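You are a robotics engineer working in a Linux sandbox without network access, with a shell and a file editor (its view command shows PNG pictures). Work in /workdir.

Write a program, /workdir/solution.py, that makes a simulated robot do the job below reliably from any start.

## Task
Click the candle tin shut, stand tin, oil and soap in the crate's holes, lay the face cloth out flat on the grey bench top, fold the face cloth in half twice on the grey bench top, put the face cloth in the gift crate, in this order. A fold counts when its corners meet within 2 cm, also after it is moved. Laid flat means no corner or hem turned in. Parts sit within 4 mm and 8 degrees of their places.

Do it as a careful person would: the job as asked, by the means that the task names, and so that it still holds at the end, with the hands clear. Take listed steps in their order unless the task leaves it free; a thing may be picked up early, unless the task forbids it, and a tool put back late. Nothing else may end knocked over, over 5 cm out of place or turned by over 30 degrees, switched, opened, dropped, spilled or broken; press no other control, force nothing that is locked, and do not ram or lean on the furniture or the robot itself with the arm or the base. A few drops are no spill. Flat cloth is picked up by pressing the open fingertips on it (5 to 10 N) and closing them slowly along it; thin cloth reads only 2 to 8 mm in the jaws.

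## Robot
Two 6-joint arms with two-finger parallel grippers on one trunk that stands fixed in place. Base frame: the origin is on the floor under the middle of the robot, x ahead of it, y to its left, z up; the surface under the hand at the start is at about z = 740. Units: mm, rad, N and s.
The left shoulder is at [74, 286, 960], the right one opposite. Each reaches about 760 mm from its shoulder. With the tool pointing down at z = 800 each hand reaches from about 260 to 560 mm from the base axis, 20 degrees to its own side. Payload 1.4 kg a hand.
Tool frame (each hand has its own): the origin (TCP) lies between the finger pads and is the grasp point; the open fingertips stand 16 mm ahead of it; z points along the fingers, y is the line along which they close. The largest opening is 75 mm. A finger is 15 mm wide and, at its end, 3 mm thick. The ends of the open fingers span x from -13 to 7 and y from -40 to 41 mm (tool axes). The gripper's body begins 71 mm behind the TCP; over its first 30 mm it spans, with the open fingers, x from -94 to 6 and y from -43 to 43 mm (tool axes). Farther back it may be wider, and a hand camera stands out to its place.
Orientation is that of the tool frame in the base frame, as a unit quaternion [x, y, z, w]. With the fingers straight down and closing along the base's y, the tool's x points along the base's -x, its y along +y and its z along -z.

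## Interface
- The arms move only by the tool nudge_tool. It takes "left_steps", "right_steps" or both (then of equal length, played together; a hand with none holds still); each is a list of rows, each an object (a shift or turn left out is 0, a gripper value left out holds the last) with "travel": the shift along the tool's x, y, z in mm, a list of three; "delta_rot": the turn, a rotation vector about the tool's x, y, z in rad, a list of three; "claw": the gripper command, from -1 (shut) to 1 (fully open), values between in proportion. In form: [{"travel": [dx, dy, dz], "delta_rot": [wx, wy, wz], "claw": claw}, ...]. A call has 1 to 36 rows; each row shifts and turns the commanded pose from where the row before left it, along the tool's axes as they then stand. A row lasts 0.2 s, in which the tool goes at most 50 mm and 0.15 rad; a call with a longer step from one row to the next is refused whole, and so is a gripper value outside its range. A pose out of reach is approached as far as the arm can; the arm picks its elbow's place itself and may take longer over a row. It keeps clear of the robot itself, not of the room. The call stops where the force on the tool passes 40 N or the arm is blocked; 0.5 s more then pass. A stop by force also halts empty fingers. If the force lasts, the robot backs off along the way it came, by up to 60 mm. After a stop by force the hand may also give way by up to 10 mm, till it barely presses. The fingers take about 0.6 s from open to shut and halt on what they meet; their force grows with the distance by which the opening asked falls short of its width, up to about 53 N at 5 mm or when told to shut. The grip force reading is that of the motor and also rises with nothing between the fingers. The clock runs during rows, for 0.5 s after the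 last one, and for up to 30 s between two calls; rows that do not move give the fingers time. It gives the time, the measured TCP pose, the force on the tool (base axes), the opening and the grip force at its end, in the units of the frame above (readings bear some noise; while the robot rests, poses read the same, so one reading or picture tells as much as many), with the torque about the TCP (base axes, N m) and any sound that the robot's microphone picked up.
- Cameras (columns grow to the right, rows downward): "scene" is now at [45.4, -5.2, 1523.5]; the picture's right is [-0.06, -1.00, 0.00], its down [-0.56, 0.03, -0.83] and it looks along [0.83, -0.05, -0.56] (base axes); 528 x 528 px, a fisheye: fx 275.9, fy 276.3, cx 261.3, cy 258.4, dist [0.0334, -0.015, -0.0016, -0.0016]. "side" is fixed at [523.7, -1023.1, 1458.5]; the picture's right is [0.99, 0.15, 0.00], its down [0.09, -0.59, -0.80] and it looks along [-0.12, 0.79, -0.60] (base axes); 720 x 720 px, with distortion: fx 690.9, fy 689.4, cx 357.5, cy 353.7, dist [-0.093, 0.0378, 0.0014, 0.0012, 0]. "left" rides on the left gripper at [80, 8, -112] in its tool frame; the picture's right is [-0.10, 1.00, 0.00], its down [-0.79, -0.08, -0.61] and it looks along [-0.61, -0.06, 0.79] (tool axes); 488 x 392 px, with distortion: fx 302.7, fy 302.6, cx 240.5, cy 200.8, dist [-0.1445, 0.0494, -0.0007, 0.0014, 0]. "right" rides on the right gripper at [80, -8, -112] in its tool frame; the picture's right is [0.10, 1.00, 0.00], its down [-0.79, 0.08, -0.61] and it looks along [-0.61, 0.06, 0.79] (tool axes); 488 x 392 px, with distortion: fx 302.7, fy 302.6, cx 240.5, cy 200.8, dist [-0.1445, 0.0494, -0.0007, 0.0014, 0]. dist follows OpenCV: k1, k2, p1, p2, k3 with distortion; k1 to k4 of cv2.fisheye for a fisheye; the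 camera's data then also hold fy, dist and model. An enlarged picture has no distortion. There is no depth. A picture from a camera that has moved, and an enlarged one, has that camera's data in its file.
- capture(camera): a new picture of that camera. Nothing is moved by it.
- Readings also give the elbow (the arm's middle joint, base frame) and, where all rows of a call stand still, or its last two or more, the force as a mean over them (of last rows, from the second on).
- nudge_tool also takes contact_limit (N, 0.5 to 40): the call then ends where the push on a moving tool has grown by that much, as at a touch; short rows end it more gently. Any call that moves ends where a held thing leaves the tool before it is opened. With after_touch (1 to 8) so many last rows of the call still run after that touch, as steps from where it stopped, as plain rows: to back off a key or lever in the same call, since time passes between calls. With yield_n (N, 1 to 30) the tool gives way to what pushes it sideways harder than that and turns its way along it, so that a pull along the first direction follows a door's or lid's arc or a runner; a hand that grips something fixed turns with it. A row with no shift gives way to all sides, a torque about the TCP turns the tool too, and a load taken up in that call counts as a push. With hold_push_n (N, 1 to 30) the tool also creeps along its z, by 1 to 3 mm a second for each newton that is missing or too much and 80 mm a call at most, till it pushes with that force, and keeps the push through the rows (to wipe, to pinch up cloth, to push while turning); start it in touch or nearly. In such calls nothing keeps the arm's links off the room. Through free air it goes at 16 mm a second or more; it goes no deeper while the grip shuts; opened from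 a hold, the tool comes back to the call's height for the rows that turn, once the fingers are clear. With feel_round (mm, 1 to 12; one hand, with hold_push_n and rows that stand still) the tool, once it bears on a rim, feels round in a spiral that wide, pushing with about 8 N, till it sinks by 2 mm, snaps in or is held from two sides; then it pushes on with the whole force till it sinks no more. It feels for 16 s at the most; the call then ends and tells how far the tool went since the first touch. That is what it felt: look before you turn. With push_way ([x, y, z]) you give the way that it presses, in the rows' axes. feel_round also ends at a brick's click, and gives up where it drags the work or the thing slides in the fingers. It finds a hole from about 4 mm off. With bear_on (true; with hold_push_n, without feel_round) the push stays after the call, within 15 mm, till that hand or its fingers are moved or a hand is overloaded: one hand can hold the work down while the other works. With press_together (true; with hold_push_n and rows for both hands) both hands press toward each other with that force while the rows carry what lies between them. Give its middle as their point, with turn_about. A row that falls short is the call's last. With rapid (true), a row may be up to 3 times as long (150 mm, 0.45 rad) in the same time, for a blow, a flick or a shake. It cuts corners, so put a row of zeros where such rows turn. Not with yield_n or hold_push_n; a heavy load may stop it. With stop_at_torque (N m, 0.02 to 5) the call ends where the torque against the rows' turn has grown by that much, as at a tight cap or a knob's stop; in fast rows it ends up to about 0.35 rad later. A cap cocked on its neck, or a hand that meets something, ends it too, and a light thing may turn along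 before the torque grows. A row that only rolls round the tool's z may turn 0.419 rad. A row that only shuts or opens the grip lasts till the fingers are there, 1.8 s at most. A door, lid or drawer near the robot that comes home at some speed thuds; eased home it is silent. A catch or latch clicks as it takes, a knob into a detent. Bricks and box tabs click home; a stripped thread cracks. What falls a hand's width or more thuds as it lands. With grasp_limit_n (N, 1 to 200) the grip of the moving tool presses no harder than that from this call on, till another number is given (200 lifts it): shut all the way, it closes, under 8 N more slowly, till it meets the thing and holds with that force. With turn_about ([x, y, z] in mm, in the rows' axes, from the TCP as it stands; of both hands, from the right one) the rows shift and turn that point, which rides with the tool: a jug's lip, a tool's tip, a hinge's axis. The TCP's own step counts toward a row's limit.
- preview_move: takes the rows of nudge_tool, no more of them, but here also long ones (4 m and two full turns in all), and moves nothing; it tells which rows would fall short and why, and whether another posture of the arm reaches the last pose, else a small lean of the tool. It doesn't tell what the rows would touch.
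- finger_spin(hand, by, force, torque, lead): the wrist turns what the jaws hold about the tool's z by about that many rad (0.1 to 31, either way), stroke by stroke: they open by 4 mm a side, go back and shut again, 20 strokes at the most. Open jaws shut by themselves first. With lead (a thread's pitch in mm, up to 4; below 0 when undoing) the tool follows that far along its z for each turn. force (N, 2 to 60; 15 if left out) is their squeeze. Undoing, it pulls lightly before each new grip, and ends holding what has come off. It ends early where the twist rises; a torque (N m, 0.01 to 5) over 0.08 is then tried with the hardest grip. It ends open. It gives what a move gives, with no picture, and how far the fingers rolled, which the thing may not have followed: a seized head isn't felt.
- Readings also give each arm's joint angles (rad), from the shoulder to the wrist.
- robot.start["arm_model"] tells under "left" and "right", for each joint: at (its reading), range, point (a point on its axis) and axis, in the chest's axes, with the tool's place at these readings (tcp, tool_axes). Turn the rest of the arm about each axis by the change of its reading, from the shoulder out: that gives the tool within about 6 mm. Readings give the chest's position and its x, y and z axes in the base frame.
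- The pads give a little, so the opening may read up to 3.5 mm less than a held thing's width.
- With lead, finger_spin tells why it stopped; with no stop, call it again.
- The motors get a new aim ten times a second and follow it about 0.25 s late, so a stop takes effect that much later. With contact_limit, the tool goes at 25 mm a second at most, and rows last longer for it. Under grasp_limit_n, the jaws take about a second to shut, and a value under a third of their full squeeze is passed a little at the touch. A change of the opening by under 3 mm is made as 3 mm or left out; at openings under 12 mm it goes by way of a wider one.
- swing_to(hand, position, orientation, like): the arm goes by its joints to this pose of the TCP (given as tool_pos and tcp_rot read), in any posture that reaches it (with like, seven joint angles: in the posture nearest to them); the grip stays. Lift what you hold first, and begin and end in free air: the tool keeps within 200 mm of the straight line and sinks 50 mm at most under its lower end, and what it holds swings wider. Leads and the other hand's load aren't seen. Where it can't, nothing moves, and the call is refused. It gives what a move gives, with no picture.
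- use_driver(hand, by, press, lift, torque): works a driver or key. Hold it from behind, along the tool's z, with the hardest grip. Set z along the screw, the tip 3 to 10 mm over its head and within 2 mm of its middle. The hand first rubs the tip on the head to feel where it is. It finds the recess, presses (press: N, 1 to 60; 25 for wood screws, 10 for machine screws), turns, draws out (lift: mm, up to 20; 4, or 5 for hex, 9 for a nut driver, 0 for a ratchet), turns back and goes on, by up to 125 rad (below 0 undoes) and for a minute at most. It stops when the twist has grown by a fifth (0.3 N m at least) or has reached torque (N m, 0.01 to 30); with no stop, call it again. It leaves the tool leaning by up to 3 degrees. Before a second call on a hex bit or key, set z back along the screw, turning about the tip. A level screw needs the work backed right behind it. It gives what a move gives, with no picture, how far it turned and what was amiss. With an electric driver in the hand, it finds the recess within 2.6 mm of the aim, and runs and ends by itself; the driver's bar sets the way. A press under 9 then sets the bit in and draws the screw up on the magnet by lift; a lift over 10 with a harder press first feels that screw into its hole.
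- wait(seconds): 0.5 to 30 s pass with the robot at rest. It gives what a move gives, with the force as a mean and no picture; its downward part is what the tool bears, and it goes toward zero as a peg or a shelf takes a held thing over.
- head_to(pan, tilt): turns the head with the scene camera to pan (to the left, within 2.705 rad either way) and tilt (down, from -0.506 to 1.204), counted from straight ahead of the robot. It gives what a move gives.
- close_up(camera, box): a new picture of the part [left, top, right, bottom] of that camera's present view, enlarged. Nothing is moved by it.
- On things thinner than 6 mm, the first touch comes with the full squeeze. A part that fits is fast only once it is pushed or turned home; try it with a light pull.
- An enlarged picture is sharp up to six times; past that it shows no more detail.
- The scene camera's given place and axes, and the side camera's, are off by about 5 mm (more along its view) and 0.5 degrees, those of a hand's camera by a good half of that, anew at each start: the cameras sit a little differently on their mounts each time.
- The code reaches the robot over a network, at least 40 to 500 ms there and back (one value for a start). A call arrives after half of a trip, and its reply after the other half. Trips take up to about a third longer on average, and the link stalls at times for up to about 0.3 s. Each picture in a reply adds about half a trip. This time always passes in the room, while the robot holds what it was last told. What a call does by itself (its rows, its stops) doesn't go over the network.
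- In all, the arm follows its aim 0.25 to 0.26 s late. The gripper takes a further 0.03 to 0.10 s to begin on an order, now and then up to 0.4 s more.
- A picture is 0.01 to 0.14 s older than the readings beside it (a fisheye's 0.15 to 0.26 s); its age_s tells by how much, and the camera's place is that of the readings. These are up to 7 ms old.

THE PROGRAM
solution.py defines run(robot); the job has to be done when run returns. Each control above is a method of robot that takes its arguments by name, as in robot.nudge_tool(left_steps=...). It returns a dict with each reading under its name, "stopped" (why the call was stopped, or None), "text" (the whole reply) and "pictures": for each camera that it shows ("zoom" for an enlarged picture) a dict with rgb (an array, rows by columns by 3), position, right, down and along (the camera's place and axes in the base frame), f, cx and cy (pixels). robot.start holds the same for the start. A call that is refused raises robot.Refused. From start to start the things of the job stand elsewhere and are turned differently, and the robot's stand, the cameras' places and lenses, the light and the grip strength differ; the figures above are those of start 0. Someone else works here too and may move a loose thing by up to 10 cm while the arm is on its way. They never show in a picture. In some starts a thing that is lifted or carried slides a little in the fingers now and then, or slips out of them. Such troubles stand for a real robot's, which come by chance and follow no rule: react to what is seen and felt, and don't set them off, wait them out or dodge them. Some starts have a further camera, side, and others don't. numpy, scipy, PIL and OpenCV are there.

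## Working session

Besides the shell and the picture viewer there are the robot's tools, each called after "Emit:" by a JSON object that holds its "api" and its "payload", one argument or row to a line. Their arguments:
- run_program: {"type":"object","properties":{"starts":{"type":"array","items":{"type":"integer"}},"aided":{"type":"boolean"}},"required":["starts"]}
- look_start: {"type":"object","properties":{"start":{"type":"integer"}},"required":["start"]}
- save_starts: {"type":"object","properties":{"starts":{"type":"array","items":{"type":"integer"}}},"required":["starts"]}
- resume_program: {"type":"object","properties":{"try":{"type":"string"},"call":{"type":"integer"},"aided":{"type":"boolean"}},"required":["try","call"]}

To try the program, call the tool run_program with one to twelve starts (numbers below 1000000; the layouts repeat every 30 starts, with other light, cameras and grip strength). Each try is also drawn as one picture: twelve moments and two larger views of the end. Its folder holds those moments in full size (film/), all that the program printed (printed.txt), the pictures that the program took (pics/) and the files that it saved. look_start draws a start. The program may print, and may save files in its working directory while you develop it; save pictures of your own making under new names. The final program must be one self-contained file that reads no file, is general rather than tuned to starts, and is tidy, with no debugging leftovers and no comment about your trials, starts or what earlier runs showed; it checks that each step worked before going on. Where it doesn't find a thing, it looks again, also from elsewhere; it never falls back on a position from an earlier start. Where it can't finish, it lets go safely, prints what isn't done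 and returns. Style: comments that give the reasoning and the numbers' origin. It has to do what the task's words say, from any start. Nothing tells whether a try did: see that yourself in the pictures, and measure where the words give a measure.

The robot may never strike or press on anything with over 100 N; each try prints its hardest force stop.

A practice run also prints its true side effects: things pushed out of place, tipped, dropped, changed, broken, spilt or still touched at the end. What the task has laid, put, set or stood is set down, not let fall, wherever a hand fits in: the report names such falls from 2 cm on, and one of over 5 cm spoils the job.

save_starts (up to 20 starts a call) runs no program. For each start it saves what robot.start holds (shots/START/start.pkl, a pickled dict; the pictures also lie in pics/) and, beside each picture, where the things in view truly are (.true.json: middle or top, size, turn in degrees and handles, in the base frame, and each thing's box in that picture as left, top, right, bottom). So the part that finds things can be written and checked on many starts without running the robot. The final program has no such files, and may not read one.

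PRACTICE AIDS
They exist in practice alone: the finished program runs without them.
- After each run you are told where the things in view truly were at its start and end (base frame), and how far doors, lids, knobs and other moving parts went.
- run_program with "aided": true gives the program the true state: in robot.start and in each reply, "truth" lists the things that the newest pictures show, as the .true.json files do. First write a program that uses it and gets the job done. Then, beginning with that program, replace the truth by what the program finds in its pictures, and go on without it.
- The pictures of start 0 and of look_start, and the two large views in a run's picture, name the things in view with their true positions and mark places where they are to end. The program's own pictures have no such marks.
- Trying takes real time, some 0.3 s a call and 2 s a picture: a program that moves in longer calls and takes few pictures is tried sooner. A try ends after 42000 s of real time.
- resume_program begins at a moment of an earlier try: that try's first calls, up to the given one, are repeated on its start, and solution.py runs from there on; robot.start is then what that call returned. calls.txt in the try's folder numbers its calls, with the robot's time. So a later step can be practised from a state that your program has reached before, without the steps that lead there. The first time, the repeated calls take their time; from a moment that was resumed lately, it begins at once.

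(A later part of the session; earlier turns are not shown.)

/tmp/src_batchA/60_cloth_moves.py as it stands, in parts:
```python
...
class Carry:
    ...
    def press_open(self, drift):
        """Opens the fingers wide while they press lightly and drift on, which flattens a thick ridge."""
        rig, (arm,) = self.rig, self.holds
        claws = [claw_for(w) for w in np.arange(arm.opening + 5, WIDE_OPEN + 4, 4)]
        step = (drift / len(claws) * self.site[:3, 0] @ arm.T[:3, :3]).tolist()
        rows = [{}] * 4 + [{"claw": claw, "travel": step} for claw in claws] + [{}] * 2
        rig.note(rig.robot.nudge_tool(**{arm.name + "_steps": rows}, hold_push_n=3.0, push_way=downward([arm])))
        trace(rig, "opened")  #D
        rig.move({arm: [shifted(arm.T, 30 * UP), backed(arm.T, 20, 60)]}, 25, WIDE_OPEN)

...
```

```bash
cd /workdir; for s in 4 5 10; do echo == $s; sed -n '/TOPPLED/,$p' runs/043_start$s/log.txt | cut -c1-210 | head -34; done
```

```text
== 4
 122.2 TOPPLED 4 326.05
 126.7 crate [ 544.4 -334.4  740. ] [-96.4   0. ] 0.91 moved [-0.  0.]
 126.7 locate oil [ 342.7 -319.5  740. ] [0. 0.] score 0.38
 126.7 locate oil [ 351.2 -308.8  753.8] [-94.4  90.   -6.3] score 0.78 share 0.65
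 126.7 STATE [] [ 351.2 -308.8  753.8] [-94.4  90.   -6.3] {'centre': [337.0, -346.0, 754.0], 'size': [28.0, 28.0, 76.0], 'yaw': -11.0, 'tilt': 90}
 126.7 transfer oil right [ 342.  -357.7  765. ] [-100.7  -32.7   -0. ] -> [ 339.2 -337.   789.7] [39.1 57.3  0. ] 1.44
 133.0 locate oil [ 345.4 -311.4  753.2] [  74.8   90.  -175.6] score 1.03 share 0.53
 138.2    stop: stopped in row 3 (right hand): the force on the tool changed by as much as was asked; the  [('right', 0, '[ 336.  -362.   759.6] [-101.   -32.8   -0.1]', [-0.634, 0.744, 0.0, 2.053, 0.649, 1.049
 139.8 trouble the fingers met something on their way to the oil
 143.7 crate [ 544.4 -334.4  740. ] [-96.4   0. ] 0.91 moved [-0. -0.]
 143.7 STATE [] [ 345.4 -311.4  753.2] [  74.8   90.  -175.6] {'centre': [337.0, -346.0, 754.0], 'size': [28.0, 28.0, 76.0], 'yaw': -11.0, 'tilt': 90}
 143.7 transfer oil right [ 336.  -360.2  764.4] [-100.8  -32.7   -0. ] -> [ 339.2 -337.   789.7] [39.1 57.3  0. ] 1.59
 149.5 locate oil [ 345.3 -312.1  753.1] [  76.4   90.  -177.3] score 1.04 share 0.58
 154.5    stop: stopped in row 3 (right hand): the force on the tool changed by as much as was asked; the  [('right', 0, '[ 336.3 -362.8  759.5] [-101.   -32.7    0.1]', [-0.635, 0.742, 0.0, 2.056, 0.646, 1.051
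 156.2 trouble the fingers met something on their way to the oil
 160.1 crate [ 544.4 -334.4  740. ] [-96.4   0. ] 0.91 moved [-0.  0.]
 160.1 STATE [] [ 345.3 -312.1  753.1] [  76.4   90.  -177.3] {'centre': [337.0, -346.0, 754.0], 'size': [28.0, 28.0, 76.0], 'yaw': -11.0, 'tilt': 90}
 160.1 transfer oil right [ 335.9 -360.8  764.3] [-100.9  -32.7   -0. ] -> [ 339.2 -337.   789.7] [39.1 57.3  0. ] 1.59
 166.1 locate oil [ 345.6 -311.9  752.9] [  75.4   90.  -176.4] score 1.04 share 0.54
 171.2    stop: stopped in row 3 (right hand): the force on the tool changed by as much as was asked; the  [('right', 0, '[ 336.4 -363.   759.4] [-101.2  -32.8   -0.1]', [-0.635, 0.745, 0.0, 2.049, 0.653, 1.049
 172.9 trouble the fingers met something on their way to the oil
 176.9 crate [ 544.4 -334.4  740. ] [-96.4   0. ] 0.91 moved [-0. -0.]
 176.9 STATE [] [ 345.6 -311.9  752.9] [  75.4   90.  -176.4] {'centre': [337.0, -346.0, 754.0], 'size': [28.0, 28.0, 76.0], 'yaw': -11.0, 'tilt': 90}
 176.9 transfer oil right [ 338.4 -349.2  768.9] [-100.9    0.    -0. ] -> [ 347.8 -279.9  768.9] [-87.7   0.   -0. ] 0.73
 183.1 locate oil [ 346.4 -313.5  753.4] [  70.5   90.  -171.3] score 0.94 share 0.50
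 191.3 gripped oil 26.60 off [-0.2 -0.5 -0.8] [-0.3 -0.6  2.5]
 194.4 hold oil 0.79 shift [0.3 2.1 0.1] lean 90.12 [1.1 0.1 0.5]
 197.7 hold oil 0.84 shift [-0.6  0.4  0.1] lean 91.03 [1.  0.1 0.5]
 202.8 pushed 2.00 [-0.2  0.2 -4.3] [-0.9  0.7  0.1] 
 210.8 crate [ 544.4 -334.4  740. ] [-96.4   0. ] 0.91 moved [ 0. -0.]
 210.8 locate oil [ 335.1 -257.2  740. ] [-0.  0.] score 0.52 share 0.03
 210.8 locate oil [ 352.6 -240.2  753.8] [-94.6  90.    6.7] score 0.90 share 0.61
 210.8 STATE [] [ 352.6 -240.2  753.8] [-94.6  90.    6.7] {'centre': [347.0, -278.0, 754.0], 'size': [28.0, 28.0, 76.0], 'yaw': 2.0, 'tilt': 90}
 210.8 transfer oil right [ 354.4 -289.9  765. ] [-87.9 -32.7   0. ] -> [ 339.2 -337.   789.7] [39.1 57.3  0. ] 1.46
== 5
 146.1 TOPPLED 5 390.77
 152.0 crate [ 514.  -393.2  740. ] [166.2   0. ] 0.93 moved [0.  0.1]
 152.0 locate oil [ 416.6 -182.4  740. ] [0. 0.] score 0.45 share 0.10
 152.0 locate oil [ 421.7 -157.3  753.8] [ 114.6   90.  -178.9] score 1.01 share 0.54
 152.0 STATE [] [ 421.7 -157.3  753.8] [ 114.6   90.  -178.9] {'centre': [435.0, -189.0, 754.0], 'size': [28.0, 28.0, 76.0], 'yaw': -154.0, 'tilt': 90}
 152.0 transfer oil right [ 438.2 -191.6  769.8] [-64.3   0.    0. ] -> [ 495.7 -203.   769.8] [104.2   0.    0. ] 0.71
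 162.3 locate oil [ 419.5 -158.6  753. ] [-49.7  90.  -14.6] score 0.96 share 0.44
 171.7 gripped oil 26.50 off [ 1.5  0.2 -2.6] [-0.1  0.3  0.8]
 175.2 hold oil 0.68 shift [-0.2  0.   0.8] lean 90.61 [1.3 0.1 0.6]
 183.7 hold oil 0.87 shift [-0.3  0.3  1.1] lean 90.64 [1.  0.1 0.5]
 189.6 pushed 2.00 [-0.5  0.  -5.8] [0.2 0.3 0.2] 
 201.5 crate [ 514.  -393.3  740. ] [166.1   0. ] 0.92 moved [-0.  -0.1]
 201.5 locate oil [ 485.1 -222.   740. ] [0. 0.] score 0.33
 201.5 locate oil [ 482.6 -172.4  753.8] [139.3  90.  152.9] score 0.89 share 0.21
 201.5 locate oil [ 484.3 -221.9  740. ] [0. 0.] score 0.33
 201.5 locate oil [ 482.6 -172.4  753.8] [-70.   90.    2.3] score 0.90 share 0.21
 201.5 locate oil [ 485.1 -222.1  740. ] [0. 0.] score 0.32
 201.5 locate oil [ 482.6 -172.4  753.8] [-64.2  90.   -3.6] score 0.88 share 0.20
 201.5 in hole oil 0.09 0.00 [14.8  6.6 -0. ]
 215.0 locate oil [ 462.5 -276.8  740. ] [0. 0.] score 0.31
 215.0 locate oil [ 485.9 -171.5  753.8] [-79.8  90.    3.9] score 0.80 share 0.27
 215.0 STATE [] [ 485.9 -171.5  753.8] [-79.8  90.    3.9] {'centre': [494.0, -202.0, 754.0], 'size': [28.0, 28.0, 76.0], 'yaw': 15.0, 'tilt': 90}
 215.0 transfer oil right [ 495.2 -208.3  769.8] [-75.8  -0.   -0. ] -> [ 495.7 -203.   769.8] [104.2  -0.   -0. ] 0.71
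 223.9 locate oil [ 483.5 -170.9  753.6] [-85.   90.   13.9] score 0.81 share 0.17
 223.9 trouble the oil is not where it was
 230.9 crate [ 514.  -393.2  740. ] [166.2   0. ] 0.92 moved [0.  0.1]
 230.9 locate oil [ 484.7 -222.1  740. ] [0. 0.] score 0.33
 230.9 locate oil [ 482.6 -172.4  753.8] [-68.8  90.    1. ] score 0.90 share 0.20
 230.9 locate oil [ 484.3 -221.9  740. ] [0. 0.] score 0.33
 230.9 locate oil [ 482.6 -172.4  753.8] [-69.9  90.    2.2] score 0.90 share 0.20
 230.9 locate oil [ 484.2 -222.1  740. ] [0. 0.] score 0.32
 230.9 locate oil [ 482.6 -172.3  753.8] [-83.2  90.   15.5] score 0.90 share 0.21
 230.9 in hole oil 0.11 0.00 [14.8  6.6  0. ]
 244.0 locate oil [ 463.2 -276.6  740. ] [0. 0.] score 0.31
== 10
 105.4 TOPPLED 1 296.12
 110.6 crate [ 529.4 -391.7  740. ] [178.7   0. ] 0.90 moved [-0.  0.]
 110.6 locate oil [323.5 -95.8 740. ] [0.1 0. ] score 0.47 share 0.16
 110.6 locate oil [ 334.6 -111.8  753.8] [ -96.6   90.  -178.3] score 0.88 share 0.57
 110.6 STATE [] [ 334.6 -111.8  753.8] [ -96.6   90.  -178.3] {'centre': [326.0, -71.0, 754.0], 'size': [28.0, 28.0, 76.0], 'yaw': 175.0, 'tilt': 90}
 110.6 transfer oil right [337.9 -73.9 769.8] [85.1  0.  -0. ] -> [ 329.  -334.3  769.8] [-98.9   0.   -0. ] 0.41
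 119.0 locate oil [ 328.2 -107.1  755.3] [-93.1  90.  178. ] score 1.03 share 0.61
 126.0 gripped oil 26.70 off [-0.5  0.6 -1.5] [-0.5  0.5 -0.1]
 128.7 hold oil 0.87 shift [-0.4 -1.   0.1] lean 90.32 [1.  0.1 0.6]
 136.3 hold oil 0.82 shift [ 0.3  0.1 -0.1] lean 89.71 [1.  0.1 0.6]
 140.7 pushed 2.00 [-0.2  0.2 -4.5] [ 0.3 -0.4 -0.1] 
 147.4 crate [ 529.4 -391.7  740. ] [178.7   0. ] 0.90 moved [-0. -0.]
 147.4 locate oil [ 331.5 -304.5  740. ] [0. 0.] score 0.38
 147.4 locate oil [ 338.1 -294.1  753.8] [-97.3  90.   -1.4] score 0.76 share 0.58
 147.4 STATE [] [ 338.1 -294.1  753.8] [-97.3  90.   -1.4] {'centre': [321.0, -329.0, 754.0], 'size': [28.0, 28.0, 76.0], 'yaw': -9.0, 'tilt': 90}
 147.4 transfer oil right [ 332.4 -331.7  769.8] [-98.7  -0.   -0. ] -> [ 329.  -334.3  769.8] [-98.9  -0.   -0. ] 0.38
 152.9 locate oil [ 335.3 -295.9  753.4] [-98.6  90.   -0.7] score 0.87 share 0.55
 160.0 gripped oil 26.70 off [-0.3  0.1 -0.9] [ 0.  -0.2 -0.3]
 161.4    stop: stopped in row 4 (right hand): the held thing left the tool; the commanded pose is now the [('right', 0, '[ 328.3 -333.8  808.8] [-99.8  -0.    0.1]', [-0.276, 0.264, 0.0, 2.283, 0.654, 1.56, 1.
 163.0 trouble the oil slipped out of the fingers
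 166.8 crate [ 529.4 -391.7  740. ] [178.7   0. ] 0.90 moved [ 0. -0.]
 166.8 locate oil [ 344.5 -306.5  740. ] [-0.  0.] score 0.40 share 0.12
 166.8 locate oil [ 352.1 -300.1  753.8] [101.9  90.  156.2] score 0.72 share 0.57
 166.8 STATE [] [ 352.1 -300.1  753.8] [101.9  90.  156.2] {'centre': [333.0, -334.0, 754.0], 'size': [28.0, 28.0, 76.0], 'yaw': -11.0, 'tilt': 90}
 166.8 transfer oil right [ 344.2 -337.3  769.8] [-102.   -0.   -0.] -> [ 329.  -334.3  769.8] [-98.9  -0.   -0. ] 0.57
 172.8 locate oil [ 348.9 -301.3  753.6] [-101.6   90.    -0.8] score 0.88 share 0.40
 179.8 gripped oil 26.50 off [ 0.1 -0.6 -0.8] [-0.3  0.3  0.7]
 182.5 hold oil 0.76 shift [0.7 0.1 0.2] lean 90.72 [1.1 0.1 0.6]
 184.9 hold oil 0.73 shift [ 0.6 -0.1 -0.3] lean 90.23 [1.  0.1 0.6]
 189.3 pushed 2.00 [-0.7  0.1 -4.6] [-0.9  0.  -0.7] 
 196.2 crate [ 529.4 -391.7  740. ] [178.7   0. ] 0.90 moved [0. 0.]
 196.2 locate oil [ 326.4 -305.5  740. ] [0. 0.] score 0.38
 196.2 locate oil [ 338.2 -294.   753.8] [-106.2   90.     7.4] score 0.76 share 0.58
 196.2 STATE [] [ 338.2 -294.   753.8] [-106.2   90.     7.4] {'centre': [321.0, -329.0, 754.0], 'size': [28.0, 28.0, 76.0], 'yaw': -8.0, 'tilt': 90}
```

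```bash
cd /workdir; ls runs/045_start108/film; tail -75 runs/045_start108/calls.txt | sed 's/ s / /; s/nudge_tool/N/' | tr '\n' ';'; ls runs/045_start108/pics | grep png | tail -42 | tr '\n' ' '; cat src/60_cloth_moves.py
```

```text
00_0s.png
01_74s.png
02_195s.png
03_391s.png
04_550s.png
05_736s.png
06_941s.png
07_1038s.png
08_1054s.png
09_1072s.png
10_1087s.png
11_1125s.png
409 959.1 N;410 961.9 N;411 963.5 N;412 971.2 N;413 981.0 N;414 984.3 N;415 989.0 N;416 990.2 wait;417 990.4 capture;418 990.6 close_up;419 997.0 N;420 998.2 wait;421 998.4 close_up;422 1004.8 N;423 1006.0 wait;424 1006.2 capture;425 1006.4 close_up;426 1012.8 N;427 1014.0 wait;428 1014.1 close_up;429 1020.4 N;430 1021.6 wait;431 1021.8 capture;432 1022.1 close_up;433 1028.4 N;434 1029.7 wait;435 1029.8 close_up;436 1036.4 N;437 1037.6 wait;438 1037.7 close_up;439 1038.2 capture;440 1041.9 capture;441 1042.1 close_up;442 1045.6 close_up;443 1046.2 capture;444 1049.5 capture;445 1049.7 close_up;446 1053.6 close_up;447 1054.3 capture;448 1058.5 capture;449 1058.8 close_up;450 1063.0 close_up;451 1063.6 capture;452 1067.8 capture;453 1068.1 close_up;454 1071.6 close_up;455 1072.3 capture;456 1076.2 capture;457 1076.5 close_up;458 1079.9 close_up;459 1080.4 capture;460 1083.2 capture;461 1083.5 close_up;462 1086.7 close_up;463 1087.3 capture;464 1091.2 capture;465 1091.5 close_up;466 1094.5 close_up;467 1095.0 capture;468 1101.4 N;469 1102.7 wait;470 1102.8 close_up;471 1104.7 N;472 1106.2 N;473 1107.1 N;474 1108.3 N;475 1111.8 N;476 1112.6 N;477 1113.8 N;478 1115.5 N;479 1121.2 N;480 1122.4 wait;481 1122.6 close_up;482 1123.3 capture;483 1124.9 N;462_scene.png 463_zoom.png 466_zoom.png 469_scene.png 470_zoom.png 473_zoom.png 476_scene.png 477_zoom.png 480_zoom.png 483_zoom.png 484_scene.png 485_scene.png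 486_zoom.png 487_zoom.png 488_scene.png 489_scene.png 490_zoom.png 491_zoom.png 492_scene.png 493_scene.png 494_zoom.png 495_zoom.png 496_scene.png 497_scene.png 498_zoom.png 499_zoom.png 500_scene.png 501_scene.png 502_zoom.png 503_zoom.png 504_scene.png 505_scene.png 506_zoom.png 507_zoom.png 508_scene.png 509_scene.png 510_zoom.png 511_zoom.png 512_scene.png 515_zoom.png 526_zoom.png 527_scene.png 

# ------------------------------------------------------ carrying the cloth
# Most work on the cloth is one kind of move: pinch it, lift it, and draw it down onto a site.
# The pinches ride in a frame whose x points from them to the cloth's body.

# Its place in that frame, at the start and once the cloth hangs, the hand's possible orientations
# in it (each with a cost), and the opening to begin with: 30 mm gathers one layer, 60 mm all.
Pinch = namedtuple("Pinch", "at spread grips opening")
Hold = namedtuple("Hold", "pinch R")
HOVER = 75.0
WALL_ROOM = 33.0                    # at a carry's end, for correcting the aim and letting go
GRIPPED = 1.2                       # empty jaws read under 1 mm, cloth 2 mm or more
QUARTER = np.pi / 2


def closing_along(line, cost=0.0):
    return [(tool(line + QUARTER), cost), (tool(line - QUARTER), cost)]


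def tilted_along(line):
    """Grips whose jaws close along a line, at several tilts; the carry keeps the one it begins with."""
    return [(tool(line + way, tilt), 0.4 * abs(tilt)) for way in (QUARTER, -QUARTER) for tilt in (0, 0.25, 0.5, 0.7)]


def fingertips(T):
    return T[..., :3, 3] + FINGERTIP * T[..., :3, 2]


def reaching(arm, tips, R, free=1.0, swing=0.0, step=0.04):
    """Poses with the fingertips at `tips`, swung outward from the orientation R as the reach needs
    (else by `swing`), and their cost, which is infinite out of reach. Unless `free`, the jaws stay
    level, and the arm keeps 20 mm of its stretch in hand, so that it can push."""
    hinge, jaws = at_height(heading(bearing(tips - arm_base(arm.side)) - np.pi / 2), 0), R[..., 1]
    level = jaws * (jaws * hinge).sum(-1, keepdims=True)
    swings = np.arange(-0.32, 1.3, step)
    axis = unit(level + np.asarray(free)[..., None] * (hinge - level))
    R = rotmat(axis[..., None, :] * swings[:, None]) @ R[..., None, :, :]
    T = pose(tips[..., None, :] - FINGERTIP * R[..., 2] + 6 * abs(R[..., 2:, 0]) * UP, R)      # the tip is 12 mm wide
    lowest = apply(T, [(100, 0, -105), (-94, 45, -56), (-94, -45, -56)])[..., 2].min(-1)     # camera and body
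    bent = arm.joints(T)[..., 2] > 0.8 - 0.22 * np.asarray(free)[..., None]
    cost = abs(swings - np.asarray(swing)[..., None])
    cost = np.where((arm.slack(T) > 0.1) & bent & (lowest > TABLE + 18), cost, np.inf)
    return np.take_along_axis(T, cost.argmin(-1)[..., None, None, None], -3)[..., 0, :, :], cost.min(-1)


def stations(frame, rows):
    """Poses in a frame, from rows of x and height, and perhaps yaw and y."""
    x, height, yaw, y = np.array([tuple(row) + (0, 0)[:4 - len(row)] for row in rows], float).T
    return frame[..., None, :, :] @ pose(np.c_[x, y, height], turn(2, yaw))


def course(start, lift, site, lay):
    """Frames in small steps up from the start and down onto the site, and how many lead up to over the site."""
    keys = np.concatenate([stations(start, lift), stations(site, lay)])
    pieces = [between(A, B, int(rows_needed(A, B, 22)) + 1) for A, B in zip(keys, keys[1:])]
    return np.concatenate(pieces), sum(map(len, pieces[:len(lift)]))


def holding(arm, frames, at, R, free=1.0, swing=0.0, step=0.04):
    """The poses and costs of a hand that rides in the frames."""
    tips = (frames @ np.concatenate([at_height(at, 0), np.ones(np.shape(at)[:-1] + (1,))], -1)[..., None])[..., :3, 0]
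    swing = swing * np.minimum((tips[..., 2] - TABLE) / 250, 1)
    return reaching(arm, tips, frames[..., :3, :3] @ R, free, swing, step)


def downward(arms):
    """Straight down in the tools' axes, as a way to push. Two hands share one."""
    return unit(-sum(arm.T[2, :3] for arm in arms)).tolist()


def closing(arms):
    """Gripper commands that shut the fingers slowly, by 5 mm a row."""
    return [claw_for(w) for w in np.r_[np.arange(max(arm.opening for arm in arms) - 5, 8, -5), 0]]


def free_sites(rig, footprint, run, around, clearance=22, but=(), avoid=()):
    """Frames, many with the middle of `footprint` near the point `around`, in which that lies on the
    bench, clear of its edges, of the things and of the robot's shoulder plate, which would hide it,
    and of the solids to `avoid`. `run` are points that the hanging cloth passes."""
    rng, n = np.random.default_rng(2), 24000
    middles = around + rng.normal(0, 1, (n, 2)) * rng.uniform(40, 240, (n, 1))
    sites = standing(middles, rng.uniform(-np.pi, np.pi, n)) @ pose(at_height(-np.mean(footprint, 0), 0))
    sites = sites[np.min([norm(sites[:, :2, 3] - arm_base(side)[:2]) for side in (1, -1)], 0) < 720]
    for points, edge in ((footprint, 14), (run, -25)):
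        sites = sites[(BENCH - abs(apply(inv(rig.bench) @ sites, at_height(points, 0))[..., :2])).min((1, 2)) > edge]
    for points, plate, solids in ((footprint, 45, rig.things(but) + list(avoid)), (run, 25, rig.things(but))):
        spots = apply(sites, at_height(np.vstack([points, along_loop(np.array(points, float), 30)[0]]), 10))
        sites = sites[((distance(spots + 120 * UP, OWN_BODY) > plate)
                       & (distance(spots, [rig.wall()]) > 22) & (distance(spots, solids) > clearance)).all(-1)]
    return sites[:2500]


class Carry:
    """A planned move of the cloth: which hand holds where, and the poses that it goes through."""

    def __init__(self, rig, holds, start, lift, site, lay, swing=0.0):
        self.rig, self.holds, self.start, self.site = rig, holds, start, site
        self.frames, self.top = course(start, [(0, 8)] + lift, site, lay)
        progress = np.clip(np.arange(len(self.frames)) / self.top, 0, 1)[:, None]
        free = np.maximum.accumulate(np.clip((self.frames[:, 2, 3] - TABLE - 15) / 60, 0, 1))
        self.tracks, self.down, self.feasible = {}, {}, True
        for arm, (pinch, R) in holds.items():
            at = pinch.at + progress ** 3 * np.subtract(pinch.spread, pinch.at)
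            self.tracks[arm], cost = holding(arm, self.frames, at, R, free, swing)
            # Hands that lean towards each other come in from their own sides.
            at = pinch.at - np.outer([40, 15, 0], R[:2, 2])
            self.down[arm], reach = holding(arm, stations(start, [(0, HOVER), (0, 35), (0, 0)]), at, R,
                                            np.array([1, 0.3, 0]))
            self.feasible &= np.isfinite(cost.sum() + reach.sum())

    def clear(self):
        """Whether the arms get there, and keep clear of everything but the bench and the crate's floor."""
        rig = self.rig
        solids = [s for s in rig.things() if s[-1] > TABLE + CRATE.FLOOR + 1] + [rig.wall()]
        ways = {arm: np.concatenate([self.down[arm], track[::2], track[-1:]]) for arm, track in self.tracks.items()}
        for arm, way in ways.items():
            other = rig.other(arm)
            beside = ways.get(other, np.broadcast_to(other.rest, way.shape))
            if rig.room(arm, way, self.holds[arm].pinch.opening, beside, solids).min() < 7:
                return False
            if gap(arm.body(way[-1]), [rig.wall()]) < WALL_ROOM:
                return False
        return all(rig.route(arm, arm.rest, way[0], self.holds[arm].pinch.opening, rig.other(arm).rest) is not None
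                   for arm, way in ways.items())

    def gather(self, arms, settle, push):
        """Presses the open fingertips on the cloth and closes them along it, as the task says."""
        for _ in range(4):          # cloth that slips under a fingertip may end the call early
            reply = self.rig.still(arms, [None] * settle + closing(arms), push_way=downward(arms), hold_push_n=push)
            if reply["stopped"]: log("   gather stop:", reply["stopped"][:100], [fmt(a.T) for a in arms])  #D
            if max(norm(fingertips(arm.T) - fingertips(self.down[arm][2])) for arm in arms) > 32:
                raise Trouble("the fingertips slid off their spot on the cloth")
            if not reply["stopped"]:
                return
            settle = 0

    def pinch(self):
        """Hands that push the same way pinch together. A miss is tried again, a little wider and firmer."""
        rig, arms = self.rig, list(self.holds)
        for attempt in range(3):
            opening = min(self.holds[arms[0]].pinch.opening + 5 * attempt, WIDE_OPEN)
            rig.move({arm: [self.down[arm][1], shifted(self.down[arm][2], UP * (5 + opening / 7))] for arm in arms},
                     16, opening)
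            trace(rig, "down")  #D
            settle, push = (5, 8) if opening < 50 else (8, 9)
            alike = norm(arms[0].T[2, :3] - arms[-1].T[2, :3]) < 0.35
            for group in [arms] if alike else [[arm] for arm in arms]:
                self.gather(group, settle, push + attempt)
            for arm in arms:  #D
                log("pinch", attempt, opening, arm.name, fmt(arm.T), "off", fingertips(arm.T) - fingertips(self.down[arm][2]), "w", arm.opening, arm.force)  #D
            arms = [arm for arm in arms if arm.opening < GRIPPED]
            if not arms:
                return
            rig.move({arm: shifted(arm.T, UP * 15) for arm in arms}, 10)
        raise Trouble("the cloth could not be pinched")

    def follow(self, first, last):
        """Goes along a part of the tracks; after a stop, on from the nearest pose. Cloth that one
        hand loses early is put back, so that it keeps its shape."""
        for _ in range(4):
            stopped = self.rig.move({arm: track[first:last] for arm, track in self.tracks.items()}, 30)
            first += np.argmin(sum(norm(track[first:last, :3, 3] - arm.T[:3, 3]) for arm, track in self.tracks.items()))
            lost = [arm.opening < GRIPPED for arm in self.holds]
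            if any(lost) and first < self.top:
                self.rig.move({arm: track[first::-1] for arm, track in self.tracks.items()}, 30)
            if all(lost) or any(lost) and first < self.top:
                raise Trouble("the cloth slipped out")
            if not stopped:
                return
        raise Trouble("the cloth could not be carried on")

    def let_go(self, drift=(0, 0, 0), opening=36.0):
        """Opens the fingers while they drift on, apart and up, which draws out what the pinches had gathered."""
        rig, tracks = self.rig, {}
        for arm in self.holds:
            outward = unit(arm.T[:3, 3] - rig.other(arm).T[:3, 3]) * (1, 1, 0) * (len(self.holds) - 1)
            by = np.array(drift) @ [self.site[:3, 0], outward, UP] + UP * abs(arm.T[2, 1]) * opening / 2
            keys = [arm.T]
            for tips in fingertips(arm.T) + np.array([by, by + 20 * UP, by + HOVER * UP + 20 * outward]):
                T, cost = reaching(arm, tips, keys[-1][:3, :3])
                T = shifted(T, tips - fingertips(T))
                keys.append(T if cost < 0.35 and min(gap(arm.body(T), [rig.wall()]), arm.leeway(T)) > 5 else keys[-1])
            tracks[arm] = np.concatenate([between(A, B, n) for A, B, n in zip(keys, keys[1:], (6, 3, 4))])
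        rig.play(tracks, [claw_for(w) for w in np.linspace(max(arm.opening for arm in tracks) + 5, opening, 5)])

    def press_open(self):
        """Opens the fingers wide while they press lightly, which flattens a thick ridge."""
        rig, (arm,) = self.rig, self.holds
        claws = [claw_for(w) for w in np.arange(arm.opening + 5, WIDE_OPEN + 4, 4)]
        rig.still([arm], [None] * 4 + claws + [None] * 2, hold_push_n=3.0, push_way=downward([arm]))
        trace(rig, "opened")  #D
        self.let_go(opening=WIDE_OPEN)

    def run(self, aim=None):
        """Does all but let go. `aim` is asked over the site by how much each hand's way down has to be shifted."""
        self.rig.travel({arm: self.down[arm][0] if arm in self.holds else arm.rest for arm in self.rig.arms},
                        max(hold.pinch.opening for hold in self.holds.values()))
        try:
            self.pinch()
            trace(self.rig, "pinched")  #D
            self.follow(0, 5)       # a poor pinch fails on the first centimetres
            if aim:
                self.follow(5, self.top)
                trace(self.rig, "hung")  #D
                ramp = np.clip((np.arange(len(self.frames)) + 1 - self.top) / 3, 0, 1)[:, None]
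                self.tracks = {arm: shifted(self.tracks[arm], ramp * at_height(by, 0)) for arm, by in aim().items()}
            self.follow(self.top if aim else 5, None)
            trace(self.rig, "laid")  #D
        except Trouble:
            self.let_go()
            raise
        return self


def plan_carry(rig, start, pinches, lift, sites, costs, lay, swing=0.0):
    """The cheapest clear Carry, or None. `lift` is its way up from the frame `start`, `lay` its way
    down onto one of the sites, each of which has a cost of its own."""
    near, far = stations(start, [(0, 0), lift[-1]]), stations(sites, [lay[0], lay[-1]])
    plans = []
    for arms in permutations(rig.arms, len(pinches)):
        choices = []
        for arm, pinch in zip(arms, pinches):
            options = []
            for R, penalty in pinch.grips:
                first = holding(arm, near, pinch.at, R, np.array([0, 1]), swing)[1]
                if np.isfinite(first.sum()):
                    last = holding(arm, far, pinch.spread, R, 1.0, swing, 0.16)[1]
                    options.append((Hold(pinch, R), penalty + first[0] + last @ (0.3, 1)))
            choices.append(options)
        for chosen in product(*choices):
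            total = costs + sum(cost for _, cost in chosen)
            if len(arms) == 2:      # the left hand stays on the left, or nearly
                left = np.sign(arms[0].side * pinches[0].at[1])
                across = np.minimum(left * sites[:, 1, 1], left * start[1, 1])
                total = total + np.where(across < -0.35, np.inf, np.maximum(-across, 0))
            best = np.argsort(total)[:np.isfinite(total).sum()]
            plans += [(total[i], dict(zip(arms, [hold for hold, _ in chosen])), sites[i])
                      for i in best[[k * k for k in range(10) if k * k < len(best)]]]
    for total, holds, site in sorted(plans, key=lambda plan: plan[0])[:60]:
        carry = Carry(rig, holds, start, lift, site, lay, swing)
        if carry.feasible and carry.clear():
            carry.cost = total
            return carry


def cheapest(plans):
    return min(filter(None, plans), key=lambda carry: carry.cost, default=None)


def stroke(rig, spot, by, level, push=2.5):
    """Slides the cloth, whose top lies `level` above the bench, with the tips of the shut fingers."""
    tips = at_height([spot, spot, spot + by, spot + by], TABLE + level + np.array([55, 3, 3, 55]))
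    solids, plans = rig.things() + [rig.wall()], []
    for arm, off, tilt in product(rig.arms, np.arange(-1.5, 1.6, 0.3), (0, 0.2, 0.4, 0.55, 0.7)):
        way, cost = reaching(arm, tips, tool(bearing(tips[0] - arm_base(arm.side)) + off, tilt), np.array([1, 0, 0, 1]))
        if np.isfinite(cost.sum()) and cost[1:3].max() < 0.03:
            room = rig.room(arm, way, 0.0, rig.other(arm).rest, solids).min()
            if room > 2:
                plans.append((tilt + abs(off) / 20 - min(room, 10) / 30, arm, way))
    if not plans:
        raise Trouble("no hand can stroke the cloth there")
    _, arm, way = min(plans, key=lambda plan: plan[0])
    rig.travel({arm: way[0], rig.other(arm): rig.other(arm).rest}, 0.0)
    rig.move({arm: way[1]}, 16)
    push_down(rig, arm, push, 7)
    end = shifted(arm.T, at_height(by, 0))
    rig.play({arm: np.concatenate([between(arm.T, end, int(norm(by) / 4) + 2), [end]])},
             hold_push_n=push, push_way=downward([arm]))
    log("stroke", arm.name, fmt(way[1]), "by", by, "went", fingertips(arm.T) - tips[1], arm.force)  #D
    trace(rig, "pushed")  #D
    rig.move({arm: [shifted(arm.T, UP * 15), way[3]]}, 15)
```

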